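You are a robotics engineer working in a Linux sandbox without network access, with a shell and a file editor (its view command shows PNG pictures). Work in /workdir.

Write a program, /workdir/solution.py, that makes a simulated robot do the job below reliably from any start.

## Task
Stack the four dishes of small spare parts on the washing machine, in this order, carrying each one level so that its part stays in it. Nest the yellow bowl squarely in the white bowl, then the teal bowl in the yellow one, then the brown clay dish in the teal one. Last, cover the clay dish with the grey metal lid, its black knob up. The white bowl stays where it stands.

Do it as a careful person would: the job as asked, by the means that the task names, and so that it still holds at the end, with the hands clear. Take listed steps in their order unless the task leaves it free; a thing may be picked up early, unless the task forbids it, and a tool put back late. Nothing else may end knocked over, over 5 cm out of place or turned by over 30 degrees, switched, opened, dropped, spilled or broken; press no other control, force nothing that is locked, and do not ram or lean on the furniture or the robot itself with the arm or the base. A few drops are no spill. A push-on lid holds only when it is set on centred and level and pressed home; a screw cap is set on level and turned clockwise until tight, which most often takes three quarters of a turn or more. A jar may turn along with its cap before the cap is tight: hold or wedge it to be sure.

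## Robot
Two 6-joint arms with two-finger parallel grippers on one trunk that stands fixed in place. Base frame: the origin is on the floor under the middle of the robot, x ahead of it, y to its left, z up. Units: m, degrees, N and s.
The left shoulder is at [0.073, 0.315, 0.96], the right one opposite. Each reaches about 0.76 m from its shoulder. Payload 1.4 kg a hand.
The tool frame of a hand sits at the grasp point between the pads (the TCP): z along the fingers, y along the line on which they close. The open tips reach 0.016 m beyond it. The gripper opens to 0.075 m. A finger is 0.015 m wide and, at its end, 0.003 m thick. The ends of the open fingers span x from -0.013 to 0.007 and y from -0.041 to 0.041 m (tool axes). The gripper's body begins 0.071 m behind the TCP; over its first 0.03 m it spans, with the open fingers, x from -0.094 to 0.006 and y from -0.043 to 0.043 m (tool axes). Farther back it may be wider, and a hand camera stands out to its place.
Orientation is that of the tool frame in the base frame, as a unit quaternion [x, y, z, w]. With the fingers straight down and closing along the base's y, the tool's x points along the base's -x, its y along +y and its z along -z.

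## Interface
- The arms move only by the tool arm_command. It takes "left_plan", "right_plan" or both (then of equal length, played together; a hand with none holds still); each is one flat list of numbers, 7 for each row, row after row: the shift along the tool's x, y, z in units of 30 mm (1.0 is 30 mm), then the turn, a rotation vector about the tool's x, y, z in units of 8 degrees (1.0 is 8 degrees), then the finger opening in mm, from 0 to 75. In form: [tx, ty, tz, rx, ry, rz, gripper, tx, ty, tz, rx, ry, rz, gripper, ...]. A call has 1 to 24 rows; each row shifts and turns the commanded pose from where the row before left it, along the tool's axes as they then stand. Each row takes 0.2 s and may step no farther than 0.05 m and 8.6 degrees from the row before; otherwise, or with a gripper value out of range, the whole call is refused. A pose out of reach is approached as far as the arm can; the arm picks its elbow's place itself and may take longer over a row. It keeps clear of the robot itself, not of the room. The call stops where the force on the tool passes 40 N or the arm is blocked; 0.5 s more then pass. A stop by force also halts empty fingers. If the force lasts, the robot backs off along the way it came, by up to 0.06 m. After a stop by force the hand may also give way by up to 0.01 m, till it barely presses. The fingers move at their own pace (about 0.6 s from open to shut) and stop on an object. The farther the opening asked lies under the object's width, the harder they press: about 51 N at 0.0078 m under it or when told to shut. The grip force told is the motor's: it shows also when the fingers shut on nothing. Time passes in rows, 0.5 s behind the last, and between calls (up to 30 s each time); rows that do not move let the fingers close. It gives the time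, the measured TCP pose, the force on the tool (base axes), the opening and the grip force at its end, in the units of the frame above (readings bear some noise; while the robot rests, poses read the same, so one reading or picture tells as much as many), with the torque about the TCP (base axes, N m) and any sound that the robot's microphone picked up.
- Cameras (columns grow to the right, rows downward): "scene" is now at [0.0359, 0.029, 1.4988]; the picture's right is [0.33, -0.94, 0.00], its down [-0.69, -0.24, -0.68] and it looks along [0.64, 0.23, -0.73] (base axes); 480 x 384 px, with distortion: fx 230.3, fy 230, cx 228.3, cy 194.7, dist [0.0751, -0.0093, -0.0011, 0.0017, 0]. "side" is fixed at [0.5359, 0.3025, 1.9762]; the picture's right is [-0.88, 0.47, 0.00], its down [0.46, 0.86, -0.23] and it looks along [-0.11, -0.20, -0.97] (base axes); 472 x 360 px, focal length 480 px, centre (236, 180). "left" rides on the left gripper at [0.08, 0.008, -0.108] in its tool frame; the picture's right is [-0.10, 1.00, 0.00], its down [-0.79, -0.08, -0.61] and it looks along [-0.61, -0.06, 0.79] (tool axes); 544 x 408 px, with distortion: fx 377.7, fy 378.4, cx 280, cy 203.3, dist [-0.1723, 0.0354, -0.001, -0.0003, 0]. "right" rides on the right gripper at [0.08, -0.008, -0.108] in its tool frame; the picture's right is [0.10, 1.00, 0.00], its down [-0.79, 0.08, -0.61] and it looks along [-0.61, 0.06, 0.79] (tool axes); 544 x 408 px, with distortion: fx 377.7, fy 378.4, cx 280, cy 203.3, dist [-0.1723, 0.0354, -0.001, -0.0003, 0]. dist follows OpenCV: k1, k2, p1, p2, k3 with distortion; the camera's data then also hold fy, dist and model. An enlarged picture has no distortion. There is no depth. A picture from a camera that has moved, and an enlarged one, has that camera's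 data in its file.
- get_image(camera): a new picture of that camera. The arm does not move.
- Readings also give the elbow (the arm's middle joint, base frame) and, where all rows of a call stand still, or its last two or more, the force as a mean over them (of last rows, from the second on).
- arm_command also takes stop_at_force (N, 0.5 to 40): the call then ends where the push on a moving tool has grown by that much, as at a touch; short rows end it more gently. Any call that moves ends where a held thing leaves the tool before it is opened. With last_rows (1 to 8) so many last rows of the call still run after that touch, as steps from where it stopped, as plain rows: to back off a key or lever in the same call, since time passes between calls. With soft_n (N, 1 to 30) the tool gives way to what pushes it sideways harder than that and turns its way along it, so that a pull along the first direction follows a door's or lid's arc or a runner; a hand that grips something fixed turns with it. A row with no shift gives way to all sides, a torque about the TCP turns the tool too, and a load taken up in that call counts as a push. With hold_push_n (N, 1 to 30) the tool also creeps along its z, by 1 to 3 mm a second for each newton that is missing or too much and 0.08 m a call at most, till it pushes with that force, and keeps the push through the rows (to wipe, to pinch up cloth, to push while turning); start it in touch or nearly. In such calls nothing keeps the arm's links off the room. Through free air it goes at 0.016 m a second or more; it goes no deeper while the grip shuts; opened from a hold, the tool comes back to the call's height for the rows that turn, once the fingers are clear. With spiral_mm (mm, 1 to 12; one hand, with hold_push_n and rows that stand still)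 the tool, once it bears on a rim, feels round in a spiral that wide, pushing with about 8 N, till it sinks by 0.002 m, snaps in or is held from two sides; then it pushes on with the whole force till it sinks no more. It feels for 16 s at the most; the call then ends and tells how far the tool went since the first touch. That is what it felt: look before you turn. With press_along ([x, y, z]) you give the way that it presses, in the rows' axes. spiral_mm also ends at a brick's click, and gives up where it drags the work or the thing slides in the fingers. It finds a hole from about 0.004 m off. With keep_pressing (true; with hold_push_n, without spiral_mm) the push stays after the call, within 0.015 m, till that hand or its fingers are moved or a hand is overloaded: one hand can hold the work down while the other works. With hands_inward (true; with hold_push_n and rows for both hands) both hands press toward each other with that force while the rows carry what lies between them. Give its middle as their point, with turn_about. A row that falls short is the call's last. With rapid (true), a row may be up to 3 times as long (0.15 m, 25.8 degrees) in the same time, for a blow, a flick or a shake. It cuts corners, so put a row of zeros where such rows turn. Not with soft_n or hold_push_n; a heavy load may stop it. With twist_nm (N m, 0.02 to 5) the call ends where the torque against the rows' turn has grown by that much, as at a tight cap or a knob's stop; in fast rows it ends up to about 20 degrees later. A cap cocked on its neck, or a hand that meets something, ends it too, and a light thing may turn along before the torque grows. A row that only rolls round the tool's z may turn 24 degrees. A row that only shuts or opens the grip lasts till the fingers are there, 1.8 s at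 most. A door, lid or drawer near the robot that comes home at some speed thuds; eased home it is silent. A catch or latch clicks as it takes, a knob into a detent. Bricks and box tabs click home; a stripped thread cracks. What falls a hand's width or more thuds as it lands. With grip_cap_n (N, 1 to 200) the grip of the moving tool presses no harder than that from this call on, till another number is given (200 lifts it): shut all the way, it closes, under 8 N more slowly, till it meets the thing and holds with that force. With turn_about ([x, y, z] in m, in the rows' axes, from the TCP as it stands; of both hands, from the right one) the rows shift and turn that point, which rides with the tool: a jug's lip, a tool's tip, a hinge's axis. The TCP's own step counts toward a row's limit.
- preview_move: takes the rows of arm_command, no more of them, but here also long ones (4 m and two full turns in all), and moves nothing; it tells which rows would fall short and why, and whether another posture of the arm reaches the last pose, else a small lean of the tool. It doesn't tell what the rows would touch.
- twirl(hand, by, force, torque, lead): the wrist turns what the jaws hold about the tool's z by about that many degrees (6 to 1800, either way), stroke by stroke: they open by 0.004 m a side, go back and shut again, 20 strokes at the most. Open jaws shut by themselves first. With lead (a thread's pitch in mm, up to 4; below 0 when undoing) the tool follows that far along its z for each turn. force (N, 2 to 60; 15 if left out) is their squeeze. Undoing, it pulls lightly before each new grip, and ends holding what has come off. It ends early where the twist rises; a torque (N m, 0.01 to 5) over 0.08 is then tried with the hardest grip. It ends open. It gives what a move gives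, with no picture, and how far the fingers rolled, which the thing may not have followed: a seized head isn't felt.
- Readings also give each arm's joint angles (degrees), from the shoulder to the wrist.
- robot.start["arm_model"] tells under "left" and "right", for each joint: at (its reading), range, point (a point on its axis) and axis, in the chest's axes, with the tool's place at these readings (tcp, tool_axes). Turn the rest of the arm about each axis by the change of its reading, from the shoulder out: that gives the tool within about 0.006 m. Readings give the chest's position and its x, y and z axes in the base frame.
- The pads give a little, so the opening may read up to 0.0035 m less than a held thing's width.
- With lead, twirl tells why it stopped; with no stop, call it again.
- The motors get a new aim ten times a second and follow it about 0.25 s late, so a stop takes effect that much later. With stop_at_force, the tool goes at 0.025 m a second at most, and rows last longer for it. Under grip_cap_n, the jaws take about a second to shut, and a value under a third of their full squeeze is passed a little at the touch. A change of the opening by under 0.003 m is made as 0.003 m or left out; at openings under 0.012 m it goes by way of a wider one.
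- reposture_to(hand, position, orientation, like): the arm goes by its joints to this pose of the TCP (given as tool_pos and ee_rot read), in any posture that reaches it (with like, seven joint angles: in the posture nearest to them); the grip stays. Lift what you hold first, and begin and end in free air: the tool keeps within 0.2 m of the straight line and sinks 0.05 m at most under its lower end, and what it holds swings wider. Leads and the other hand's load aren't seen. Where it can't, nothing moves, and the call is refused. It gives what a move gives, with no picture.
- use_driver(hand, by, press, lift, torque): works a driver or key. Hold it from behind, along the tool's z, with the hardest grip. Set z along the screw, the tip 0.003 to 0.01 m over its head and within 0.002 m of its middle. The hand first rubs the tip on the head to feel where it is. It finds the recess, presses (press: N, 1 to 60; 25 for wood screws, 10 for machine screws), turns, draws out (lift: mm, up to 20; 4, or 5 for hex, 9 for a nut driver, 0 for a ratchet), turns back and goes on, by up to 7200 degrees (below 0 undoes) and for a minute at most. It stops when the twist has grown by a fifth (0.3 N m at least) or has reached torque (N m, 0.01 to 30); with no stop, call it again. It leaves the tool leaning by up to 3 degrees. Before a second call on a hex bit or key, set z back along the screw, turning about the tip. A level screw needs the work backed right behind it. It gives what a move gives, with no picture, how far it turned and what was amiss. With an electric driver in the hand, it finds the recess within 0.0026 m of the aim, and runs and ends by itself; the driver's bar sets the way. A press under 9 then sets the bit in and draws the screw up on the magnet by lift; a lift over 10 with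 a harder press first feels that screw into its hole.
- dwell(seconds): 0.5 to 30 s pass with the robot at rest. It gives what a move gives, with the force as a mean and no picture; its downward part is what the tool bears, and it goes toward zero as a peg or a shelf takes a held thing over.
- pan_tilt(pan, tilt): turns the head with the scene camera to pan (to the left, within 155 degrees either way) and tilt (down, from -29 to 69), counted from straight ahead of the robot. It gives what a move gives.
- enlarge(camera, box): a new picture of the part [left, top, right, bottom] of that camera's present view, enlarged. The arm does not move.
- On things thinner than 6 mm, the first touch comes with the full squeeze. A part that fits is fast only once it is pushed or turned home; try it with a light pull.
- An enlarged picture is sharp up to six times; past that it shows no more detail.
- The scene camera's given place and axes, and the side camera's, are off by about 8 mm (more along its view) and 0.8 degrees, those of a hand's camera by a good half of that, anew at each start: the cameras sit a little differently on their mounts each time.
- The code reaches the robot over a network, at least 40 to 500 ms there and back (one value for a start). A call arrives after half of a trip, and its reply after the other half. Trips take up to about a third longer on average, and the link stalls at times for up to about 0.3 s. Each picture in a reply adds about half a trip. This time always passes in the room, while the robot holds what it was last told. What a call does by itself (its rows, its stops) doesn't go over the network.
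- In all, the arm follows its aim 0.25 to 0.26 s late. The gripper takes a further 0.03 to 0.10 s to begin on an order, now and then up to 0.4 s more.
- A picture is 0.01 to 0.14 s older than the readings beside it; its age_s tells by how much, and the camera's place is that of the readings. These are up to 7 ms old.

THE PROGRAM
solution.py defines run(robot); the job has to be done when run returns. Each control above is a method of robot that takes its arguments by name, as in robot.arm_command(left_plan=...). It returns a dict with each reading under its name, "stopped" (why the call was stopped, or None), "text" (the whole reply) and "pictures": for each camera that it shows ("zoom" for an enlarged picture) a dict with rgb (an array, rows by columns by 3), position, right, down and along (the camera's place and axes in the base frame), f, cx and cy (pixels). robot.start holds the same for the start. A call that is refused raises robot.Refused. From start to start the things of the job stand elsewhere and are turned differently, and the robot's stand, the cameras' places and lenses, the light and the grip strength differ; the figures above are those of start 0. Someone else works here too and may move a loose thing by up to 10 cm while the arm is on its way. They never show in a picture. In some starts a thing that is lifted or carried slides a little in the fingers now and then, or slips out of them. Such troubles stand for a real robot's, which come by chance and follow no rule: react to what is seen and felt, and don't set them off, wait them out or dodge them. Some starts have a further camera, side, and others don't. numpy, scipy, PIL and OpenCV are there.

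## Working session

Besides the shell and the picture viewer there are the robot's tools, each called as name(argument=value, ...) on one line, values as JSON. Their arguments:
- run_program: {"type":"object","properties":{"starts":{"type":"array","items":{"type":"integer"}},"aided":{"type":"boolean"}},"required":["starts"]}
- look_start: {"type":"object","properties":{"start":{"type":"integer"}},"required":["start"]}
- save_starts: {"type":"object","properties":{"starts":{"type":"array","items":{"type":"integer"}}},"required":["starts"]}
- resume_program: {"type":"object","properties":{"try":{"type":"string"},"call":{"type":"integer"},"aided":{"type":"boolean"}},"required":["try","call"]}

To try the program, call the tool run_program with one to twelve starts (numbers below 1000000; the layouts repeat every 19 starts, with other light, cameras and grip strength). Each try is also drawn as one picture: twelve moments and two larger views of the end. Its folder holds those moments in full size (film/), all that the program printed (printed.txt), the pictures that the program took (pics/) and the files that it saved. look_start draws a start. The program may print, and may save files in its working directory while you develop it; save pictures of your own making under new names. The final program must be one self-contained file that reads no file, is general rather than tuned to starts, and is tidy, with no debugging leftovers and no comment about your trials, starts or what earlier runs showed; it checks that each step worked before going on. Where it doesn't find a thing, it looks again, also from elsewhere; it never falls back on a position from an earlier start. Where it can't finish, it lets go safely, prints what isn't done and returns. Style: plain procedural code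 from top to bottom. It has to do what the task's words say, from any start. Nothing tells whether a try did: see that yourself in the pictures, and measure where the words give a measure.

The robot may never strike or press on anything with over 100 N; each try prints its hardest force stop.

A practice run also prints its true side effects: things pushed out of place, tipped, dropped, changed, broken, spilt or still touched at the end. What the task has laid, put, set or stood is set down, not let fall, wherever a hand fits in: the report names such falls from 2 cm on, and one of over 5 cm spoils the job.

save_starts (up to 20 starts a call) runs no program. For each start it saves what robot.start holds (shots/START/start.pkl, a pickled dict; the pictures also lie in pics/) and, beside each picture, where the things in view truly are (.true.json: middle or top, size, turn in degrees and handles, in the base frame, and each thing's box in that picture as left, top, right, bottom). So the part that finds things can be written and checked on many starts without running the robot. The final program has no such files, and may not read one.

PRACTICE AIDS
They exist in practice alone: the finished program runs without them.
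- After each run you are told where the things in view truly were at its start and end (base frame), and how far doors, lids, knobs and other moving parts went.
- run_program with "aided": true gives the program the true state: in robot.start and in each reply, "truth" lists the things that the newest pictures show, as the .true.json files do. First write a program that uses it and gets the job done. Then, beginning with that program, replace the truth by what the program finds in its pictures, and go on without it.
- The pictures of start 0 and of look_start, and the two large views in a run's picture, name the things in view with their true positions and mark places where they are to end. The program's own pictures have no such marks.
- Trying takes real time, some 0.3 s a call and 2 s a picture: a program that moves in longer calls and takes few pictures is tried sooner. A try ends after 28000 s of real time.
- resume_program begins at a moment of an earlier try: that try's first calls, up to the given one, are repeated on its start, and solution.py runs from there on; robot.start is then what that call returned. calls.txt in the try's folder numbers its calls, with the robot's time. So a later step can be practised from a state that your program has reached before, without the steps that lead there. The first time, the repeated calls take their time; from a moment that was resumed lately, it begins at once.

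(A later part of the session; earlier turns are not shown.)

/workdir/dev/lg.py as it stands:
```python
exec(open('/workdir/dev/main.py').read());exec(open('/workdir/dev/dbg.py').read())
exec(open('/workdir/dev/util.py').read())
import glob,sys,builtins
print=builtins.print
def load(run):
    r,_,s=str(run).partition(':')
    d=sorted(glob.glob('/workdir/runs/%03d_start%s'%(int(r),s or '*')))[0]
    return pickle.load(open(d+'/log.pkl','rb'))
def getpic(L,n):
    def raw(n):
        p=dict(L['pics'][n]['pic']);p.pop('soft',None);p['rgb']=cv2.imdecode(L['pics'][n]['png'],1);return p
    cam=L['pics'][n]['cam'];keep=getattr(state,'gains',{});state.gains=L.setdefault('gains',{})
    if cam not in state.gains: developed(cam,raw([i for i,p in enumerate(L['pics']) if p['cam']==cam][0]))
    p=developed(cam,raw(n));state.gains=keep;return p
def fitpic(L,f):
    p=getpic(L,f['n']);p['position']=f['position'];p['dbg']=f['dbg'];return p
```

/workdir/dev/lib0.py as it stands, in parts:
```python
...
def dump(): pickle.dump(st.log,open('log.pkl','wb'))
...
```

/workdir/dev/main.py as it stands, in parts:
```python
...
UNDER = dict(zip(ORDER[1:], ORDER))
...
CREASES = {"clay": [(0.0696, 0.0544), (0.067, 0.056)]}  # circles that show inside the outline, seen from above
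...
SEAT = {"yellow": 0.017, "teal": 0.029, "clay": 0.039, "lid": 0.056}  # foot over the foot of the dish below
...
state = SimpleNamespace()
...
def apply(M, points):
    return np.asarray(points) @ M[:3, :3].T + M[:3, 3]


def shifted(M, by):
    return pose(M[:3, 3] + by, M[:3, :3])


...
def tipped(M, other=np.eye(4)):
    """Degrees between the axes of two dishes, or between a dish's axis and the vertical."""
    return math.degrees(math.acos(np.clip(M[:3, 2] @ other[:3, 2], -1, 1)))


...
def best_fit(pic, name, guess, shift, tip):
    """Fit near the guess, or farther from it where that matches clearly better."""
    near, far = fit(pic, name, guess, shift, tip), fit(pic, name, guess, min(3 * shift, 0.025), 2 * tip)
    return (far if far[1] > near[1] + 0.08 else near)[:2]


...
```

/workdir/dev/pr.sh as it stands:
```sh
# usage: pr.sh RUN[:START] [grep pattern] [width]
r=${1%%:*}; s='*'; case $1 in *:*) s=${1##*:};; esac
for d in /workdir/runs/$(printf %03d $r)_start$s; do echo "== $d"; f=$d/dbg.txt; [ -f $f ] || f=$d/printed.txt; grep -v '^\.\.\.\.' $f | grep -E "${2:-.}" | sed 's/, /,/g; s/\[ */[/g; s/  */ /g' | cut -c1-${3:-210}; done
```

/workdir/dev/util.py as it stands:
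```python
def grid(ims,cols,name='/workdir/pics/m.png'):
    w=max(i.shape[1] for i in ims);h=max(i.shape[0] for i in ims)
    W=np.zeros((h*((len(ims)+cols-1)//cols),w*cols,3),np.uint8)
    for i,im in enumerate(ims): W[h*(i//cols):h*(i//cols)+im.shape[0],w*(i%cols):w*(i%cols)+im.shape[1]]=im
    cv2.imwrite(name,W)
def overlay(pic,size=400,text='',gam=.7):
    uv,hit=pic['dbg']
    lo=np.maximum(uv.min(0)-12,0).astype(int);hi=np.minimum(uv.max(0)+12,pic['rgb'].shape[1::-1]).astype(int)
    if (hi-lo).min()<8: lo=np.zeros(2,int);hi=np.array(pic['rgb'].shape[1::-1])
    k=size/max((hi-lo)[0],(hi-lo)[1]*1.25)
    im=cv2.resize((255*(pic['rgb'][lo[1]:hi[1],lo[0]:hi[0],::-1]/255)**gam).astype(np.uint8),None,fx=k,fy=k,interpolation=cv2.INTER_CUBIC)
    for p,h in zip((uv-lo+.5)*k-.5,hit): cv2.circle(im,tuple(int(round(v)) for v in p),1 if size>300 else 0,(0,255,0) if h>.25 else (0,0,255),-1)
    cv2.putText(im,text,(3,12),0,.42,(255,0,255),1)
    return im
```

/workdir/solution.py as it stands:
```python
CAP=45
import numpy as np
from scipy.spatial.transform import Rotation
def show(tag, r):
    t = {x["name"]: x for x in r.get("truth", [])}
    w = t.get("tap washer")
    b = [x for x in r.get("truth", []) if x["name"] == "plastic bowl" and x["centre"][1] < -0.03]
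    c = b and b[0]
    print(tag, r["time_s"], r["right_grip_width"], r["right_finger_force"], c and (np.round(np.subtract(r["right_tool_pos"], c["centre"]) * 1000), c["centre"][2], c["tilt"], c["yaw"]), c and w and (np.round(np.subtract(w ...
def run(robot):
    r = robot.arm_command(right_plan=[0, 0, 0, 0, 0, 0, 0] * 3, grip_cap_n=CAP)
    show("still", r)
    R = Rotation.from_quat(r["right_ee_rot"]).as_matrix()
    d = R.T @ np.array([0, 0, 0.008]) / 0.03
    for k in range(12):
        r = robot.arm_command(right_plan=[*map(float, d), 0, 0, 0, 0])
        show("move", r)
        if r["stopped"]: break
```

```bash
cd /workdir && sed -n 640,960p dev/main.py; cat dev/build.sh; cat dev/dbg.py
```

```text
def within_reach(hand, tool, spare=0.012):
    """The pose, drawn in toward the shoulder as far as the arm needs."""
    inward = -turn("z", heading(hand, tool[:3, 3]))[:, 0]
    for pull in np.arange(0, 0.12, 0.005):
        if joints(hand, shifted(tool, pull * inward))[1] >= spare:
            return shifted(tool, pull * inward)
    return tool


# ---------------------------------------------------------------------------- the steps

def hand_look(hand, name, guess, shift, tip, bearing=None):
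    """A thing's pose as the hand's camera sees it, near a guess.

    With the bearing of a hand that is already at it, the view is too close to tell distance or tilt, and these are kept.
    """
    pic = hand_picture(hand)
    if bearing is None:
        seen, match = best_fit(pic, name, guess, shift, tip)
    else:
        seen, match, _ = fit(pic, name, guess, shift * np.array([1, 0.15, 0.8]), tip, facing(hand, guess, bearing)[:3, :3])
    if match < 0.4 * CLEAR[name] or not looks_right(pic, name, seen):
        raise Setback("it is no longer where it was seen")
    return seen


def pick_up(name, plan):
    """Close in on a thing by the hand's camera and grip it."""
    hand, seen = plan.hand, state.where[name]
    view = backed(facing(hand, seen, plan.pick) @ plan.grip, 0.10)
    state.busy = hand
    swing(hand, drawn_back(hand, view))
    swing(hand, within_reach(hand, shifted(view, (0, 0, 0.06))))
    move(hand, within_reach(hand, view))
    calibrate(hand)
    seen = hand_look(hand, name, seen, 0.015, 4)
    steer(hand, backed(facing(hand, seen, plan.pick) @ plan.grip, 0.045), within=0.003, tries=3)
    if name != "lid":
        set_fingers(hand, 45)
    seen = hand_look(hand, name, seen, 0.005, 2)
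    for _ in range(3):
        steer(hand, facing(hand, seen, plan.pick) @ plan.grip, within=0.002)
        seen = hand_look(hand, name, seen, 0.004, 0.1, plan.pick)
        miss = np.linalg.norm(gap(reading(hand), facing(hand, seen, plan.pick) @ plan.grip)[0])
        if miss < 0.003:
            break
    if miss > 0.008:
        raise Setback("the fingers don't get round it")
    dbg_truth("before close", name, hand)  #DBG
    set_fingers(hand, *((60, 50, 0) if name == "lid" else np.arange(36, 0, -3.5)), 0, grip_cap_n=5)
    dbg_truth("touch", name, hand)  #DBG
    set_fingers(hand, 0, 0, grip_cap_n=SQUEEZE[name])
    dbg_truth("closed", name, hand)  #DBG
    if not gripping(hand):
        raise Setback("the fingers shut on nothing")
    felt = facing(hand, seen, plan.pick)
    state.held = SimpleNamespace(name=name, hand=hand, hold=np.linalg.inv(reading(hand)) @ felt, trail=[],
                                 shift=rim_middle(name, state.where[name]) - rim_middle(name, felt),
                                 rotation=upright_to(state.where[name][:3, 2]) @ upright_to(felt[:3, 2]).T)


def gripping(hand):
    return state.opening[hand] == 0 and state.reply[hand + "_grip_width"] > 0.0008


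def watch(shift=0.004, tip=2, note=True):
    """See from the head where the held thing is, and note how that differs from the arm's reading."""
    held = state.held
    if not gripping(held.hand):
        raise Setback("it slipped out of the fingers")
    felt = reading(held.hand) @ held.hold
    R = held.rotation @ felt[:3, :3]
    guess = pose(rim_middle(held.name, felt) + held.shift - R[:, 2] * RIM[held.name][1], R)
    held.picture = head_picture(apply(guess, (0, 0, 0.025)))
    seen, match = best_fit(held.picture, held.name, guess, shift, tip)
    if match < 0.25 * CLEAR[held.name]:
        raise Setback("the head doesn't see it in the hand")
    if note:
        held.shift = rim_middle(held.name, seen) - rim_middle(held.name, felt)
        held.rotation = upright_to(seen[:3, 2]) @ upright_to(felt[:3, 2]).T
    return seen


def tool_for(goal, bearing):
    """The tool's reading at which the head would see the held thing at this pose."""
    held = state.held
    R = held.rotation.T @ facing(held.hand, goal, bearing)[:3, :3]
    return pose(rim_middle(held.name, goal) - held.shift - R[:, 2] * RIM[held.name][1], R) @ np.linalg.inv(held.hold)


def carry_to(goal, bearing, pace=0.012, within=0.002, tries=2, spare=0.008):
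    """Bring the held thing to a pose, or as near to it as leaves this much reach to spare."""
    hand = state.held.hand
    steer(hand, within_reach(hand, tool_for(goal, bearing), spare), pace, within, tries)


def leaned(M, bearing):
    """A pose of the held thing, tipped back by the few degrees that keep the elbow bent at the end of its reach."""
    held = state.held
    axis = turn("z", heading(held.hand, M[:3, 3]))[:, 1]
    for lean in range(MOST_LEAN + 1):
        goal = pose(M[:3, 3], spin(-math.radians(lean) * axis) @ M[:3, :3])
        if joints(held.hand, tool_for(goal, bearing))[1] > 0.022:
            break
    return goal


def lift(plan):
    """Take the gripped thing just clear of where it stands and see that it has come along."""
    held = state.held
    held.trail.append(reading(held.hand))
    carry_to(shifted(state.where[held.name], (0, 0, 0.016)), plan.pick, 0.008, 0.003, 3, spare=0.018)
    watch(0.008, 4)
    dbg_truth("lifted", held.name, held.hand)  #DBG
    held.trail.append(reading(held.hand))


def bring_over(below, plan):
    """Raise the held thing over its own place, look at the stack from there, then carry it over the stack's middle."""
    held = state.held
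    source, home = (pose((*M[:2, 3], above(below)[2, 3])) for M in (state.where[held.name], state.home[held.name]))
    carry_to(source, plan.pick, tries=1, spare=0.025)
    held.trail.append(reading(held.hand))
    carry_to(home, plan.place, within=0.004, spare=0.025)
    beside = watch(0.006, 3)
    dbg_truth("beside", held.name, held.hand)  #DBG
    held.trail.append(reading(held.hand))
    seen = head_look(below, state.where[below], 0.004, 2)
    if seen is not None:
        state.where[below] = seen
    over = leaned(above(below), plan.place)
    beside = pose((*beside[:2, 3], over[2, 3]))
    for share in (0.3, 1):
        carry_to(blend(beside, over, share), plan.place, tries=1)
        dbg_truth("way", held.name, held.hand)  #DBG
    for _ in range(3):
        seen = watch(0.005, 2)
        print("   over", ((seen[:3, 3] - over[:3, 3]) * 1000).round(1), round(tipped(seen), 1))  #DBG
        if np.linalg.norm(gap(seen, over)[0]) < 0.006 and tipped(seen, over) < 2.5:
            break
        carry_to(over, plan.place)
    held.trail.append(reading(held.hand))
    seen, match, _ = fit(held.picture, below, state.where[below], 0.003, 0.5)
    if match < COVERED[below] or np.linalg.norm(gap(seen, state.where[below])[0][:2]) > 0.008:
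        if state.doubted.get(below) is None or np.linalg.norm(gap(state.doubted[below], state.where[below])[0]) > 0.004:
            state.doubted[below] = state.where[below]
            raise Setback(f"the {WORDS[below]} doesn't show under it")


def bear_down(seat, bearing):
    """Lower the held thing in small steps, level and centred, till what lies under it bears all its weight."""
    name, hand, excess = state.held.name, state.held.hand, 0
    seat = shifted(seat, (-STRETCH, 0, 0))
    carry_to(leaned(shifted(seat, (0, 0, 0.026)), bearing), bearing)
    seen = watch()
    for _ in range(25):
        off = rim_middle(name, seen) - rim_middle(name, seat)
        aside, tool, aim = np.linalg.norm(off[:2]), reading(hand), state.aim[hand]
        step = 0.004 if aside < 0.002 or excess else 0.002
        touching, sag = excess > 0.002, aim[2, 3] - tool[2, 3]
        relief = np.clip(sag, 0, step) * touching
        aim = blend(aim, tool, relief / max(sag, 1e-6))  # the arm unbends as the load leaves it
        pivot = rim_middle(name, tool @ state.held.hold)
        if not touching or aside > 0.003:
            aim = pose(pivot - 0.7 * off * (1, 1, 0), spin(0.7 * np.cross(seen[:3, 2], seat[:3, 2]))) @ pose(-pivot) @ aim
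        move(hand, shifted(aim, (0, 0, relief - step)))
        felt = pivot - rim_middle(name, reading(hand) @ state.held.hold)
        before, seen = seen, watch(0.003, 1.5, note=off[2] > 0.015)
        sunk = (felt[2] + before[2, 3] - seen[2, 3]) / 2
        excess = 0 if sunk > 0.7 * step else excess + step - sunk
        print("   bear", ((rim_middle(name, seen) - rim_middle(name, seat)) * 1000).round(1), np.degrees(seen[:2, 2]).round(1), "sunk %.1f excess %.1f" % (sunk * 1000, excess * 1000))  #DBG
        dbg_truth("down", name, hand)  #DBG
        if sunk < 0.0015 and sag < 0.008 and excess > (0.007 if off[2] < 0.012 and aside < 0.003 else 0.013):
            break
        if off[2] < -0.022:
            raise Setback("nothing bears it where it should come to rest")
    if seen[2, 3] > seat[2, 3] + 0.016:
        raise Setback("it comes to rest too high")
    move(hand, shifted(reading(hand), (0, 0, 0.001)))


def let_go(hand):
    """Open the fingers a little, draw the hand away and park it."""
    if state.opening[hand] == 0:
        width = 1000 * state.reply[hand + "_grip_width"]
        set_fingers(hand, width + 11, width + 11, width + 11)
        state.held = None
        move(hand, within_reach(hand, shifted(backed(state.aim[hand], 0.004), (0, 0, 0.008)), 0.008))
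        set_fingers(hand, width + 20)
    if state.aim[hand][2, 3] < 1.1 and state.busy == hand:
        move(hand, within_reach(hand, shifted(backed(state.aim[hand], 0.04), (0, 0, 0.008)), 0.008), 0.01)
        move(hand, within_reach(hand, shifted(backed(state.aim[hand], 0.06), (0, 0, 0.02))))
        swing(hand, drawn_back(hand, state.aim[hand]))
    park(hand)


def put_on(name, below):
    """One go at setting a thing on the stack; the hands are clear afterwards."""
    try:
        plan = choose_grip(name, below)
        state.tried.append((name, plan.hand, plan.pick))
        pick_up(name, plan)
        lift(plan)
        bring_over(below, plan)
        dbg_snap("over " + name, plan)  #DBG
        bear_down(seat_on(name, below), plan.place)
        dbg_truth("seated", name, plan.hand)  #DBG
        let_go(plan.hand)
        dbg_truth("clear", name, plan.hand)  #DBG
    except (Setback, state.robot.Refused) as setback:
        print(f"The {WORDS[name]}: {setback}.")
        dbg_truth("SETBACK", name, state.busy or "left")  #DBG
        back_out()


def back_out():
    """After a setback: put back what is still held the way it came, and take the hand away."""
    for _ in range(4):
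        hand = state.busy
        if hand is None:
            return
        try:
            while state.held and gripping(hand) and state.held.trail:
                steer(hand, state.held.trail[-1], 0.012, 0.003, 3)
                if len(state.held.trail) == 1:
                    move(hand, shifted(state.aim[hand], (0, 0, -0.008)))
                state.held.trail.pop()
            let_go(hand)
        except (Setback, state.robot.Refused) as setback:
            print(f"Backing out: {setback}.")
    if state.busy:
        raise Setback(f"the {state.busy} arm can't get clear")


def sits_squarely(name, below, most_tilt):
    """Whether a thing, as last seen, is seated on the one below it. A level bowl at the seat's height can only be nested."""
    seat = seat_on(name, below)
    off = rim_middle(name, state.where[name]) - rim_middle(name, seat)
    print("   stands?", name, (off * 1000).round(1), np.degrees(state.where[name][:2, 2]).round(1))  #DBG
    centred = np.linalg.norm(off[:2]) < (0.007 if name == "lid" else 0.11)
    return centred and -0.01 < off[2] < 0.012 and tipped(state.where[name], seat) < most_tilt


def follow_stack(name):
    """Note that the stack stands under this thing."""
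    for lower in state.stack:
        if lower != name:
            state.where[lower] = pose((*rim_middle(name, state.where[name])[:2], state.where[lower][2, 3]), state.where[lower][:3, :3])


def stack_up():
    goes = dict.fromkeys(ORDER, 0)
    while len(state.stack) < len(ORDER):
        below, name = ORDER[len(state.stack) - 1:len(state.stack) + 1]
        if goes[name] == 6:
            raise Setback(f"the {WORDS[name]} won't go on the stack")
        goes[name] += 1
        dbg_snap("begin " + name, None)  #DBG
        put_on(name, below)
        state.where[name] = find(name, seat_on(name, below))
        if sits_squarely(name, below, min(2 + 3 * goes[name], 11)):
            follow_stack(name)
            state.stack.append(name)
        elif not on_stack(name):
            state.home[name] = state.where[name]
            state.where[below] = find(below)
            if below != "white" and not sits_squarely(below, state.stack[-2], 11):
                state.stack.pop()
            else:
                follow_stack(below)
        for other in ORDER[ORDER.index(name) + 1:]:
            state.where[other] = state.home[other] = find(other)


def run(robot):
    state.robot, state.reply, state.head = robot, robot.start, robot.start["pictures"]["scene"]
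    state.aim, state.sent, state.lead = {}, {}, {}
    for hand in HANDS:
        start_from_reading(hand)
    state.opening = {hand: 75 for hand in HANDS}
    state.gains, state.mount, state.where, state.doubted, state.tried = {}, {}, {}, {}, []
    state.stack, state.worktop, state.busy, state.held = ["white"], WORKTOP, None, None
    try:
        for hand in HANDS:
            move(hand, shifted(state.aim[hand], (0, 0, 0.09)))
            park(hand)
            calibrate(hand)
        for name in ORDER[1:] + ORDER[:1]:
            state.where[name] = find(name)
        state.worktop = np.median([M[2, 3] for M in state.where.values()])
        state.home = dict(state.where)
        stack_up()
        print("Done: the dishes are stacked and covered.")
    except (Setback, robot.Refused) as trouble:
        print(f"Giving up: {trouble}.")
        print("Not stacked: " + ", ".join(WORDS[name] for name in ORDER[len(state.stack):]) + ".")
cd /workdir; cat dev/main.py dev/dbg.py > solution.py; python3 -m py_compile solution.py


import pickle, traceback
np.set_printoptions(precision=4, suppress=True, linewidth=160)
LOG = dict(pics=[], fits=[], moves=[], snaps=[])
CALLS = [0]
import builtins
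OUT = []
def print(*a):
    OUT.append(" ".join(str(v) for v in a))
def dbg_names(things):
    out = {}
    for t in things or ():
        n = {"bowl": "white", "clay bowl": "clay", "pot lid": "lid", "coat button": "button", "tap washer": "washer", "thread reel": "reel", "hex nut": "nut"}.get(t["name"])
        if t["name"] == "plastic bowl":
            n = "plastic"
            for u in things:
                if u["name"] in ("mill bowl", "fruit bowl") and np.linalg.norm(np.subtract(u["top"], t["centre"])) < 0.0295 and abs(np.linalg.norm(np.subtract(u["top"], t["centre"])) - 0.028) < 0.0016:
                    n = "yellow" if u["name"] == "mill bowl" else "teal"
        if t["name"] == "breakfast bowl":
            out.setdefault("white", dict(centre=[t["top"][0], t["top"][1], t["top"][2] + 0.028], tilt=-1, yaw=t["yaw"]))
        if n:
            out[n] = t
    return out
def dbg_pic(reply, cam):
    pic = list(reply["pictures"].values())[0]
    pic["n"] = len(LOG["pics"])
    state.truth = dbg_names(reply.get("truth"))
    LOG["pics"].append(dict(cam=cam, pic={k: v for k, v in pic.items() if k != "rgb"}, png=cv2.imencode(".png", pic["rgb"])[1], truth=state.truth, t=state.reply["time_s"],
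                            tools={h: reading(h) for h in HANDS}))
def dbg_fit(pic, name, guess, shift, tip, M, match, doubt):
    LOG["fits"].append(dict(n=pic.get("n"), position=pic["position"], name=name, guess=guess, shift=shift, tip=tip, M=M, match=match, doubt=doubt, dbg=pic["dbg"]))
    if pic.get("n") is None or not hasattr(state, "reply") or (len(LOG["fits"]) > 1 and LOG["fits"][-2]["n"] == pic["n"] and LOG["fits"][-2]["name"] == name and match < LOG["fits"][-2]["match"] + 0.08):
        return
    t = getattr(state, "truth", {}).get(name)
    err = "" if not t else " err %s" % ((apply(M, (0, 0, {"clay": 0.028, "lid": 0.023}.get(name, 0.033))) - t["centre"]) * 1000).round(0)
    print("  fit %d %s %s d %s tilt %s m %.2f c %d dbt %.1f%s" % (pic["n"], LOG["pics"][pic["n"]]["cam"], name, ((rim_middle(name, M) - rim_middle(name, guess)) * 1000).round(1),
          np.degrees(M[:2, 2]).round(1) if name != "fingers" else "", match, looks_right(pic, name, M), doubt * 1000, err))
def dbg_move(hand):
    r = state.reply
    LOG["moves"].append(dict(hand=hand, aim=state.aim[hand], sent=state.sent[hand], read=reading(hand), t=r["time_s"], force=r[hand + "_wrist_force"], q=r.get(hand + "_joint angles"), width=r[hand + "_grip_width"], truth=dbg_names(r.get("truth"))))
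    for k, v in r.items():
        if any(w in k for w in ("reach", "sound", "hear", "micro")) or (k == "stopped" and v):
            print("  !! t", r["time_s"], k, v)
def dbg_truth(tag, name, hand):
    r = state.reply
    t = dbg_names(r.get("truth"))
    print(" ", tag, "t", r["time_s"], "w", r[hand + "_grip_width"], r[hand + "_finger_force"], "F", r[hand + "_wrist_force"], "lag", (gap(state.aim[hand], reading(hand))[0] * 1000).round(0),
          *["| %s %s %s %s" % (n, t[n]["centre"], t[n].get("tilt"), t[n].get("yaw")) for n in (ORDER[ORDER.index(name) - 1], name) if n in t],
          *["| part %s %s" % ((np.subtract(t[p]["centre"], t[name]["centre"])[:2] * 1000).round(), t[p]["tilt"]) for p in [dict(yellow="button", teal="washer", clay="reel").get(name)] if p in t and name in t])
def dbg_snap(tag, plan):
    keep = {k: v for k, v in vars(state).items() if k not in ("robot", "reply", "truth")}
    keep["head"] = {k: (np.zeros(v.shape, np.uint8)[:, :, :0] if k == "rgb" else v) for k, v in state.head.items() if k not in ("soft", "dbg")}
    if keep.get("held"):
        keep["held"] = SimpleNamespace(**{k: v for k, v in vars(keep["held"]).items() if k != "picture"})
    LOG["snaps"].append((tag, CALLS[0], pickle.dumps((keep, plan))))
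    print("snap", tag, "call", CALLS[0])
class Counting:
    def __init__(self, robot):
        self.robot = robot
    def __getattr__(self, name):
        f = getattr(self.robot, name)
        if name in ("start", "Refused"):
            return f
        def call(**k):
            CALLS[0] += 1
            return f(**k)
        return call
def dbg_jumps():
    last = {}
    for m in sorted(LOG["moves"] + LOG["pics"], key=lambda m: m["t"]):
        tools = list(m["tools"].values()) if "tools" in m else [m["read"]]
        for n in ORDER:
            t = m["truth"].get(n)
            if not t:
                continue
            c = np.array(t["centre"])
            near = min(np.linalg.norm(T[:3, 3] - c) for T in tools)
            if n in last and np.linalg.norm(c - last[n][1]) > 0.012 and near > 0.1 and last[n][2] > 0.1:
                print("!! jump", n, "t", last[n][0], m["t"], last[n][1], c, "tool %.2f -> %.2f" % (last[n][2], near))
            last[n] = m["t"], c, near
plain_run = run
def run(robot):
    try:
        plain_run(Counting(robot))
    except Exception:
        print(traceback.format_exc())
    dbg_jumps()
    pickle.dump(LOG, open("log.pkl", "wb"))
    open("dbg.txt", "w").write("\n".join(OUT) + "\n")
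    builtins.print("\n".join(l[:120] for l in OUT if l.startswith(("The ", "Not", "Trace", "Done")) or "!!" in l or l.startswith(("Back", "Giving"))))
```

```bash
cd /workdir && ls runs | tail -12; grep -rh "left the tool\|leaves the tool\|slip" runs/028_*/*75*/calls.txt runs/028_*/*75*/printed.txt 2>/dev/null | head -5; ls runs/028_* | head; sh dev/pr.sh 28:75 "!!|SETBACK|The |Back|Giv" 220
```

```text
028_start63
028_start64
028_start65
028_start67
028_start69
028_start70
028_start72
028_start75
029_start75
030_start75
031_start75
032_start75
runs/028_start61:
calls.txt
dbg.txt
film
film.png
log.pkl
pics
printed.txt
solution.py

== /workdir/runs/028_start75
 !! t 38.8 stopped stopped in row 4 (left hand): the held thing left the tool; the commanded pose is now the measured one
The yellow bowl: the left arm didn't get there: stopped in row 4 (left hand): the held thing left the tool; the commanded pose is now the measured one.
 SETBACK t 38.8 w 0.0017 38.6 F [1.6,-0.5,0.0] lag [0. 0. 0.] | white [0.51,0.081,0.883] -1 90.0 | yellow [0.457,0.281,0.883] 0 97.0 | part [1. -2.] 0
 !! t 41.3 stopped stopped in row 2 (left hand): the held thing left the tool; the commanded pose is now the measured one
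Backing out: the left arm didn't get there: stopped in row 2 (left hand): the held thing left the tool; the commanded pose is now the measured one.
 !! t 238.0 stopped stopped in row 8 (left hand): the held thing left the tool; the commanded pose is now the measured one
 !! t 238.0 heard thud,thud
The clay dish: the left arm didn't get there: stopped in row 8 (left hand): the held thing left the tool; the commanded pose is now the measured one.
 SETBACK t 238.0 w 0.0 43.6 F [0.3,0.0,0.7] lag [0. 0. 0.] | teal [0.506,0.087,0.931] 3 105.0 | clay [0.601,0.312,0.881] 2 95.0
 !! t 280.7 stopped stopped in row 12 (left hand): the held thing left the tool; the commanded pose is now the measured one
The clay dish: the left arm didn't get there: stopped in row 12 (left hand): the held thing left the tool; the commanded pose is now the measured one.
 SETBACK t 280.7 w 0.0 23.2 F [-0.5,-0.9,0.2] lag [0. 0. 0.] | teal [0.506,0.087,0.931] 3 105.0 | clay [0.566,0.343,0.878] 0 98.0
```

```bash
cd /workdir && ls dev; sed -n 1,60p dev/t14.py; sed -n 1,60p dev/bias.py
```

```text
bias.py
build.sh
clay_cases.pkl
dbg.py
e1.py
e2.py
e3.py
exp1.py
fing.py
fing2.py
geo1.py
geo2.py
geo3.py
geo4.py
geo5.py
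grips.py
grips2.py
grips3.py
held.py
kin.py
kin0.py
layouts.pkl
lg.py
lib0.py
main.py
main_v12.py
main_v18.py
main_v24.py
main_v25.py
main_v26.py
main_v27.py
movers.py
mv.py
mv2.py
parts.py
parts2.py
play.py
play2.py
pp.py
pr.sh
reach.py
reach2.py
resume.py
seat.py
seat2.py
show.py
slides.py
sum.sh
t1.py
t10.py
t11.py
t12.py
t13.py
t14.py
t15.py
t16.py
t17.py
t2.py
t3.py
t4.py
t5.py
t6.py
t7.py
t8.py
t9.py
util.py
v1.py
vis.py
x1.py
x2.py
x3.py
x30.py
x4.py
exec(open('/workdir/dev/lg.py').read())
import warnings,time;warnings.simplefilter('error')
dbg_fit=lambda *a:None
rng=np.random.default_rng(int(sys.argv[2]));L=load(sys.argv[1]);t0=time.time();n=bad=0
while time.time()-t0<100:
    f=L['fits'][rng.integers(len(L['fits']))]
    if f['n'] is None: continue
    p=fitpic(L,f);name=f['name'] if rng.random()<.6 else ORDER[rng.integers(5)]
    k=rng.choice([.003,.02,.06,.3])
    g=pose(f['guess'][:3,3]+rng.normal(0,k,3),spin(rng.normal(0,k*3,3))@f['guess'][:3,:3])
    state.where={UNDER[name]:shifted(g,rng.normal(0,.02,3))} if name in UNDER and rng.random()<.5 else {}
    if rng.random()<.08: p['rgb']=p['rgb']*0+np.float32(rng.choice([0,128,255]))
    if name in ORDER and rng.random()<.1: g=pose(p['position']+rng.normal(0,.03,3)-(0,0,.04))
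    n+=1
    try:
        best_fit(p,name,g,rng.choice([.003,.015]),rng.choice([.1,4]))
        if name!='fingers':
            looks_right(p,name,g)
            if rng.random()<.1: likely_places(p,name,.85)
    except Exception:
        bad+=1
        if bad<6: print(name,k,traceback.format_exc()[-500:])
print(n,bad)
import pickle,glob,sys,re,numpy as np,collections
np.set_printoptions(precision=1,suppress=True,linewidth=220,floatmode='fixed')
ORDER=["white","yellow","teal","clay","lid"]
MID={'white':.033,'yellow':.033,'teal':.033,'clay':.028,'lid':.023}
SEAT = {"yellow": 0.017, "teal": 0.029, "clay": 0.037, "lid": 0.056}
R=collections.defaultdict(list)
for d in sorted(sum([glob.glob('/workdir/runs/%03d_*'%int(r)) for r in sys.argv[1:]],[])):
    L=pickle.load(open(d+'/log.pkl','rb'));M={round(m['t'],1):m for m in L['moves']}
    txt=open(d+'/dbg.txt').read().split('\n');name=None
    for a,b,c in zip(txt,txt[1:],txt[2:]):
        if a.startswith('plan'): name=a.split()[1]
        if a.strip().startswith('bear') and c.strip().startswith('seated'):
            v=[float(x) for x in re.findall(r'-?\d+\.\d*',a)][:5]
            t=float(b.split()[2]);m=M[min(M,key=lambda k:abs(k-t))];below=ORDER[ORDER.index(name)-1]
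            if name in m['truth'] and below in m['truth']:
                rel=(np.subtract(m['truth'][name]['centre'],m['truth'][below]['centre'])+(0,0,MID[below]-MID[name]-SEAT[name]))*1000
                R[name].append(np.r_[np.array(v[:3])-rel,rel,v[3:]])
for k,v in R.items():
    v=np.array(v);print(k,len(v),'err',v[:,:3].mean(0),'sd',v[:,:3].std(0),'true',v[:,3:6].mean(0),v[:,3:6].std(0),'tilt',v[:,6:].mean(0))
```

```bash
cd /workdir && cat dev/lg.py && cat > dev/t18.py <<'E'
exec(open('/workdir/dev/lg.py').read())
import glob,collections
dbg_fit=lambda *a:None
res=collections.defaultdict(list)
variants={'none':None,'lip':[(0.0726,0.0645)],'lip2':[(0.0726,0.0645),(0.0695,0.0675)],'in':[(0.0695,0.0675)]}
for d in sorted(glob.glob('/workdir/runs/028_*')+glob.glob('/workdir/runs/026_*')):
    key=d.split('/')[-1];L=load(str(int(key[:3]))+':'+key.split('start')[1])
    done=set()
    for f in L['fits']:
        if f['n'] is None or f['name'] not in('yellow','teal') or f['n'] in done: continue
        P=L['pics'][f['n']];t=P['truth'].get(f['name'])
        if P['cam']!='scene' or not t or np.max(f['shift'])!=0.008 or f['tip']!=4 and False: continue
        c=np.array(t['centre'])
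        if min(np.linalg.norm(T[:3,3]-c) for T in P['tools'].values())<0.2 or c[2]<0.892: continue
        done.add(f['n']);name=f['name']
        p=fitpic(L,f)
        state.where={UNDER[name]:shifted(f['guess'],(0,0,-SEAT[name]))}
        row=[]
        for k,v in variants.items():
            CREASES.pop(name,None)
            if v: CREASES[name]=v
            M,m=best_fit(p,name,f['guess'],0.008,4)
            e=(apply(M,(0,0,.033))-c)*1000
            row.append('%s %s t%.0f m%.2f'%(k,e.round(0),tipped(M),m))
            res[name,k].append(np.r_[e,tipped(M)-t['tilt'],m])
        print(key,f['n'],name,'tt',t['tilt'],' | '.join(row))
for k,v in sorted(res.items()):
    v=np.array(v);print(k,len(v),v.mean(0).round(2),v.std(0).round(2))
E
timeout 500 python3 dev/t18.py 2>&1 | tail -60
```

```text
exec(open('/workdir/dev/main.py').read());exec(open('/workdir/dev/dbg.py').read())
exec(open('/workdir/dev/util.py').read())
import glob,sys,builtins
print=builtins.print
def load(run):
    r,_,s=str(run).partition(':')
    d=sorted(glob.glob('/workdir/runs/%03d_start%s'%(int(r),s or '*')))[0]
    return pickle.load(open(d+'/log.pkl','rb'))
def getpic(L,n):
    def raw(n):
        p=dict(L['pics'][n]['pic']);p.pop('soft',None);p['rgb']=cv2.imdecode(L['pics'][n]['png'],1);return p
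    cam=L['pics'][n]['cam'];keep=getattr(state,'gains',{});state.gains=L.setdefault('gains',{})
    if cam not in state.gains: developed(cam,raw([i for i,p in enumerate(L['pics']) if p['cam']==cam][0]))
    p=developed(cam,raw(n));state.gains=keep;return p
def fitpic(L,f):
    p=getpic(L,f['n']);p['position']=f['position'];p['dbg']=f['dbg'];return p
026_start49 32 yellow tt 0 none [ -5. -10.  13.] t1 m0.81 | lip [ -5. -10.  13.] t1 m0.84 | lip2 [ -5. -10.  13.] t1 m0.79 | in [ -5. -10.  12.] t1 m0.78
026_start49 42 yellow tt 0 none [ -5. -10.  12.] t1 m0.83 | lip [ -5. -10.  12.] t1 m0.84 | lip2 [ -5. -10.  12.] t1 m0.79 | in [ -4. -10.  12.] t1 m0.79
026_start49 63 teal tt 0 none [ -6. -10.  12.] t0 m0.90 | lip [ -6. -10.  13.] t1 m0.89 | lip2 [ -6. -10.  13.] t1 m0.82 | in [ -5. -10.  12.] t0 m0.84
026_start52 27 yellow tt 1 none [-4.  1.  3.] t1 m0.84 | lip [-4.  1.  3.] t1 m0.86 | lip2 [-4.  1.  3.] t1 m0.81 | in [-3.  1.  3.] t1 m0.78
026_start52 53 teal tt 2 none [-3.  2.  2.] t0 m0.90 | lip [-3.  2.  2.] t0 m0.90 | lip2 [-3.  2.  2.] t0 m0.81 | in [-3.  2.  2.] t1 m0.84
026_start55 28 yellow tt 1 none [-12.  -3.  11.] t1 m0.84 | lip [-12.  -3.  11.] t0 m0.85 | lip2 [-12.  -3.  11.] t0 m0.80 | in [-12.  -3.  11.] t1 m0.77
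026_start55 50 teal tt 2 none [-13.  -3.  11.] t1 m0.88 | lip [-13.  -3.  11.] t1 m0.87 | lip2 [-13.  -3.  11.] t1 m0.82 | in [-12.  -3.  10.] t2 m0.82
026_start60 28 yellow tt 1 none [-5. -2. -1.] t0 m0.85 | lip [-5. -2. -0.] t0 m0.84 | lip2 [-5. -2. -1.] t0 m0.81 | in [-5. -2. -1.] t0 m0.79
026_start60 50 teal tt 1 none [-5. -2. -1.] t0 m0.90 | lip [-5. -2. -0.] t0 m0.89 | lip2 [-5. -2. -0.] t0 m0.82 | in [-4. -2. -1.] t0 m0.85
026_start61 29 yellow tt 2 none [-18.   1.  -1.] t0 m0.84 | lip [-18.   1.  -1.] t0 m0.86 | lip2 [-18.   1.  -1.] t0 m0.82 | in [-18.   1.  -1.] t0 m0.80
026_start61 50 teal tt 2 none [-17.   1.  -1.] t1 m0.89 | lip [-17.   1.  -1.] t1 m0.88 | lip2 [-17.   1.  -1.] t1 m0.84 | in [-17.   1.  -1.] t1 m0.85
026_start66 31 yellow tt 1 none [  8.   6. -12.] t1 m0.82 | lip [-2.  4. -6.] t4 m0.85 | lip2 [  8.   6. -12.] t1 m0.81 | in [  8.   6. -12.] t1 m0.78
026_start66 55 teal tt 1 none [  7.   6. -12.] t1 m0.88 | lip [  7.   6. -12.] t1 m0.87 | lip2 [  7.   6. -12.] t1 m0.81 | in [  7.   6. -13.] t1 m0.85
026_start68 32 yellow tt 0 none [16.  1.  7.] t1 m0.84 | lip [16.  1.  7.] t1 m0.85 | lip2 [16.  1.  7.] t1 m0.79 | in [16.  1.  7.] t1 m0.79
026_start68 53 teal tt 0 none [16.  1.  7.] t1 m0.88 | lip [16.  1.  7.] t1 m0.87 | lip2 [16.  1.  7.] t1 m0.80 | in [16.  1.  6.] t1 m0.82
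026_start71 29 yellow tt 1 none [ 2. -0.  3.] t1 m0.87 | lip [ 2. -0.  3.] t1 m0.86 | lip2 [ 3. -0.  3.] t1 m0.79 | in [ 2. -0.  3.] t1 m0.77
026_start71 51 teal tt 2 none [1. 0. 4.] t2 m0.91 | lip [1. 0. 4.] t2 m0.90 | lip2 [1. 0. 4.] t2 m0.83 | in [1. 0. 4.] t2 m0.87
026_start73 29 yellow tt 2 none [ -4.  -9. -18.] t1 m0.84 | lip [ -4.  -9. -18.] t1 m0.86 | lip2 [ -4.  -9. -18.] t1 m0.82 | in [ -4.  -8. -19.] t1 m0.80
026_start73 50 teal tt 1 none [ -3.  -9. -18.] t0 m0.88 | lip [ -3.  -9. -18.] t0 m0.88 | lip2 [ -3.  -9. -18.] t0 m0.81 | in [ -3.  -9. -19.] t0 m0.83
026_start73 59 teal tt 1 none [ -3.  -9. -18.] t0 m0.88 | lip [ -3.  -9. -18.] t0 m0.89 | lip2 [ -3.  -9. -18.] t0 m0.81 | in [ -3.  -9. -19.] t0 m0.84
026_start74 32 yellow tt 1 none [-0. -9. -0.] t2 m0.84 | lip [-0. -9. -0.] t1 m0.86 | lip2 [-1. -9.  0.] t1 m0.81 | in [-0. -9. -1.] t2 m0.79
026_start74 54 teal tt 1 none [-1. -8. -1.] t1 m0.88 | lip [-1. -8. -1.] t1 m0.87 | lip2 [-1. -8. -1.] t1 m0.81 | in [-1. -8. -1.] t1 m0.82
028_start61 28 yellow tt 2 none [-18.   1.  -1.] t1 m0.85 | lip [-18.   1.  -1.] t1 m0.86 | lip2 [-18.   1.  -1.] t1 m0.83 | in [-18.   2.  -1.] t1 m0.81
028_start61 50 teal tt 2 none [-17.   1.  -1.] t0 m0.89 | lip [-17.   1.  -1.] t0 m0.88 | lip2 [-17.   1.  -1.] t0 m0.84 | in [-17.   1.  -1.] t0 m0.84
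028_start62 27 yellow tt 1 none [-9. 11. 24.] t1 m0.80 | lip [-9. 11. 24.] t0 m0.82 | lip2 [-9. 11. 24.] t0 m0.80 | in [-9. 11. 23.] t1 m0.79
028_start62 49 teal tt 1 none [-9. 11. 23.] t0 m0.88 | lip [-9. 11. 23.] t0 m0.88 | lip2 [-9. 11. 23.] t0 m0.84 | in [-9. 11. 22.] t1 m0.83
028_start63 28 yellow tt 0 none [-0. -3.  1.] t0 m0.81 | lip [-0. -3.  1.] t0 m0.83 | lip2 [-0. -3.  1.] t0 m0.80 | in [-0. -3.  0.] t1 m0.77
028_start63 53 teal tt 1 none [ 0. -3. -0.] t1 m0.86 | lip [ 0. -3. -0.] t1 m0.87 | lip2 [ 0. -3. -0.] t1 m0.84 | in [ 1. -3. -0.] t1 m0.83
028_start64 28 yellow tt 1 none [ 4.  7. -5.] t1 m0.79 | lip [ 5.  7. -5.] t1 m0.82 | lip2 [ 5.  7. -5.] t1 m0.79 | in [ 5.  7. -6.] t1 m0.76
028_start64 52 teal tt 1 none [ 4.  6. -5.] t1 m0.88 | lip [ 3.  6. -5.] t1 m0.86 | lip2 [ 3.  6. -5.] t1 m0.79 | in [ 4.  6. -5.] t1 m0.81
028_start65 32 yellow tt 2 none [-7. -2. 10.] t2 m0.84 | lip [-7. -2. 10.] t2 m0.84 | lip2 [-17.  -3.  16.] t6 m0.80 | in [-7. -2.  9.] t2 m0.78
028_start65 54 teal tt 1 none [-7. -1.  9.] t1 m0.90 | lip [-7. -1.  9.] t1 m0.89 | lip2 [-7. -1.  9.] t1 m0.85 | in [-6. -1.  9.] t1 m0.86
028_start67 28 yellow tt 1 none [13.  5.  1.] t1 m0.85 | lip [13.  5.  1.] t1 m0.85 | lip2 [13.  5.  1.] t1 m0.80 | in [13.  5.  1.] t1 m0.78
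028_start67 50 teal tt 1 none [13.  5.  1.] t1 m0.85 | lip [13.  5.  1.] t1 m0.85 | lip2 [13.  5.  1.] t1 m0.80 | in [13.  5.  1.] t1 m0.79
028_start69 25 yellow tt 4 none [ 10.  10. -15.] t4 m0.85 | lip [  4.  11. -15.] t4 m0.72 | lip2 [ 10.  10. -15.] t4 m0.80 | in [ 11.  10. -15.] t4 m0.79
028_start69 49 teal tt 1 none [ 10.  10. -15.] t1 m0.87 | lip [ 10.  10. -15.] t0 m0.86 | lip2 [ 10.  10. -15.] t1 m0.82 | in [ 11.  11. -15.] t1 m0.83
028_start70 29 yellow tt 2 none [ 0.  5. 11.] t1 m0.83 | lip [ 0.  5. 12.] t1 m0.85 | lip2 [ 0.  5. 11.] t1 m0.82 | in [ 1.  5. 11.] t1 m0.80
028_start70 55 teal tt 1 none [ 0.  5. 12.] t1 m0.85 | lip [ 0.  5. 12.] t1 m0.85 | lip2 [ 0.  5. 12.] t1 m0.83 | in [ 1.  5. 12.] t1 m0.82
028_start72 29 yellow tt 1 none [-13.  -3.   5.] t2 m0.85 | lip [-13.  -3.   6.] t1 m0.86 | lip2 [-13.  -3.   6.] t2 m0.81 | in [-13.  -3.   5.] t2 m0.79
028_start72 51 teal tt 2 none [-13.  -3.   5.] t1 m0.85 | lip [-13.  -3.   5.] t1 m0.84 | lip2 [-13.  -4.   5.] t1 m0.81 | in [-13.  -3.   5.] t1 m0.79
028_start75 39 yellow tt 3 none [-6. -6.  8.] t6 m0.82 | lip [ 2. -4.  2.] t2 m0.82 | lip2 [-3. -5.  5.] t5 m0.75 | in [-3. -5.  5.] t5 m0.74
028_start75 64 teal tt 3 none [ 1. -5.  2.] t3 m0.85 | lip [ 1. -5.  2.] t3 m0.85 | lip2 [ 1. -5.  2.] t3 m0.80 | in [ 2. -4.  1.] t3 m0.81
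028_start75 75 teal tt 3 none [ 1. -5.  2.] t3 m0.87 | lip [ 1. -5.  3.] t3 m0.86 | lip2 [ 1. -5.  2.] t3 m0.82 | in [ 1. -5.  2.] t3 m0.83
028_start75 83 teal tt 3 none [ 1. -5.  2.] t3 m0.87 | lip [ 1. -5.  3.] t3 m0.86 | lip2 [ 1. -5.  2.] t3 m0.83 | in [ 1. -5.  2.] t3 m0.83
('teal', 'in') 23 [-1.55 -0.52  0.52 -0.29  0.83] [8.46 5.76 9.67 0.56 0.02]
('teal', 'lip') 23 [-1.91 -0.57  1.08 -0.39  0.87] [8.43 5.76 9.64 0.65 0.02]
('teal', 'lip2') 23 [-1.88 -0.58  1.   -0.38  0.82] [8.45 5.76 9.63 0.64 0.02]
('teal', 'none') 23 [-1.82 -0.56  0.86 -0.39  0.88] [8.46 5.76 9.68 0.61 0.02]
('yellow', 'in') 21 [-2.09 -0.27  2.22 -0.03  0.78] [9.04 6.05 9.64 0.79 0.01]
('yellow', 'lip') 21 [-2.92 -0.31  2.8  -0.16  0.84] [8.5  6.05 9.31 0.88 0.03]
('yellow', 'lip2') 21 [-2.79 -0.37  2.89  0.13  0.8 ] [9.47 6.06 9.94 1.18 0.02]
('yellow', 'none') 21 [-2.5  -0.33  2.6   0.06  0.84] [9.08 6.07 9.69 1.01 0.02]
```

```bash
cd /workdir && for s in 62 67 70; do sh dev/pr.sh 28:$s "fit [0-9]+ (left|right) (yellow|teal|clay)" 60 | awk '{print $2,$3,$4}' | tr '\n' ';'; echo; done; cat dev/pp.py
```

```text
/workdir/runs/028_start62  ;12 left yellow;13 left yellow;14 left yellow;31 right teal;32 right teal;33 right teal;52 left clay;53 left clay;54 left clay;
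/workdir/runs/028_start67  ;12 left yellow;13 left yellow;14 left yellow;32 right teal;33 right teal;34 right teal;53 left clay;54 left clay;55 left clay;
/workdir/runs/028_start70  ;12 left yellow;13 left yellow;14 left yellow;15 left yellow;33 right teal;34 right teal;35 right teal;36 right teal;58 left clay;59 left clay;60 left clay;
exec(open('/workdir/dev/lg.py').read())
cols=int(sys.argv[1]);w=int(sys.argv[2]);ims=[]
for a in sys.argv[3:]:
    if ':' in a: L=load(a)
    elif a[0]=='f':
        fs=[f for f in L['fits'] if f['n']==int(a[1:])]
        f=max(fs,key=lambda f:f['match']+.08*(f is fs[0]));ims.append(overlay(fitpic(L,f),w,'%d %s %.2f'%(f['n'],f['name'],f['match'])))
    else:
        im=getpic(L,int(a))['rgb'][...,::-1];k=w/im.shape[1];im=cv2.resize(im,None,fx=k,fy=k,interpolation=cv2.INTER_AREA).copy();cv2.putText(im,a,(3,14),0,.5,(255,0,255),1);ims.append(im)
grid(ims,cols)
```

```bash
cd /workdir && python3 dev/pp.py 6 300 28:62 13 27 32 49 53 28:67 13 28 33 50 54 28:70 13 29 34 55 59; sh dev/pr.sh 28:62 "stands|fit [0-9]+ scene clay" 60 | tail -5
```

```text
 fit 70 scene clay d [-0.6 -1.1 5.2] tilt [-0.5 0.9] m 0.76 
 stands? clay [-0.6 -1.1 5.2] [-0.5 0.9]
 fit 77 scene clay d [0.6 0.3 -0.2] tilt [-1. 0.5] m 0.33 c 
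 fit 79 scene clay d [-0.6 0.1 1.5] tilt [-0.9 0.8] m 0.30 c
 stands? lid [-2.2 0.9 0.7] [-0.6 0.8]
```

View /workdir/pics/m.png

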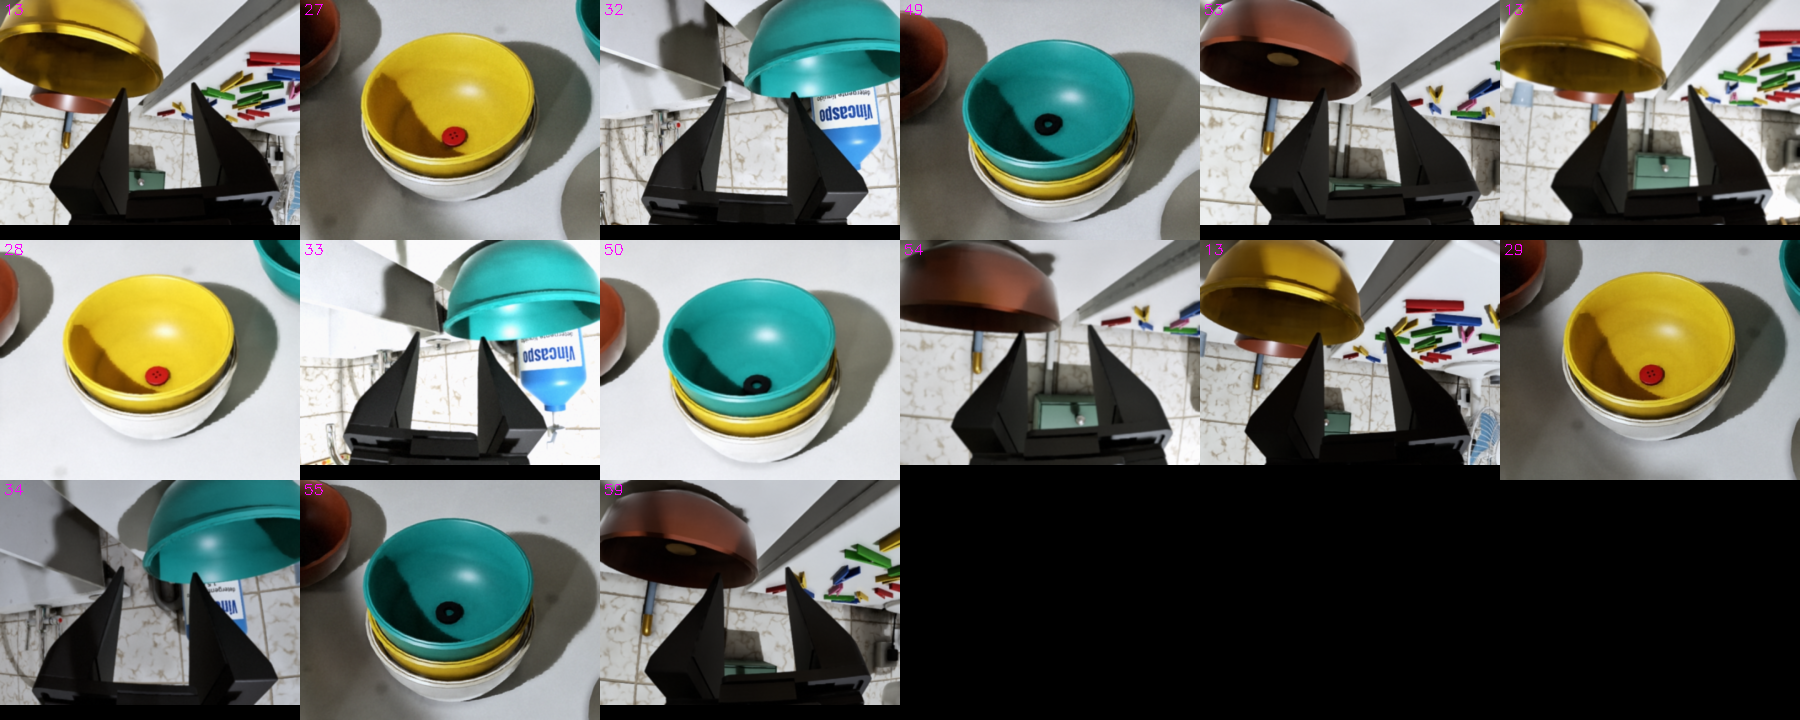

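```bash
cd /workdir && cat > dev/t19.py <<'E'
exec(open('/workdir/dev/lg.py').read())
import glob,collections
dbg_fit=lambda *a:None
cases=[]
for d in sorted(sum([glob.glob('/workdir/runs/%03d_*'%r) for r in range(18,29)],[])):
    key=d.split('/')[-1]
    try: L=load(str(int(key[:3]))+':'+key.split('start')[1])
    except Exception: continue
    done=set()
    for f in L['fits']:
        if f['n'] is None or f['name'] not in('yellow','teal','clay') or f['n'] in done: continue
        P=L['pics'][f['n']];t=P['truth'].get(f['name'])
        if P['cam']!='scene' or not t or np.max(f['shift'])!=0.008 or f['match']<.5: continue
        c=np.array(t['centre'])
        if min(np.linalg.norm(T[:3,3]-c) for T in P['tools'].values())<0.2 or c[2]<0.892: continue
        done.add(f['n']);name=f['name']
        part=P['truth'].get(dict(yellow="button", teal="washer", clay="reel")[name])
        p=fitpic(L,f);p['rgb']=p['rgb'].astype(np.float16)
        cases.append((key,f['n'],name,f['M'],p,None if not part else np.subtract(part['centre'],c)))
pickle.dump(cases,open('/workdir/dev/part_cases.pkl','wb'))
print(len(cases),collections.Counter(c[2] for c in cases),sum(c[5] is None for c in cases))
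ims=[]
for c in [c for c in cases if c[2]=='clay'][::4][:18]:
    im=c[4]['rgb'].astype(np.float32)[...,::-1];k=260/im.shape[1];im=cv2.resize(im,(260,208),interpolation=cv2.INTER_AREA).copy();cv2.putText(im,c[0],(3,14),0,.5,(255,0,255),1);ims.append(im)
grid(ims,6)
E
timeout 550 python3 dev/t19.py 2>&1 | tail
```

```text
217 Counter({'yellow': 78, 'clay': 71, 'teal': 68}) 217
```

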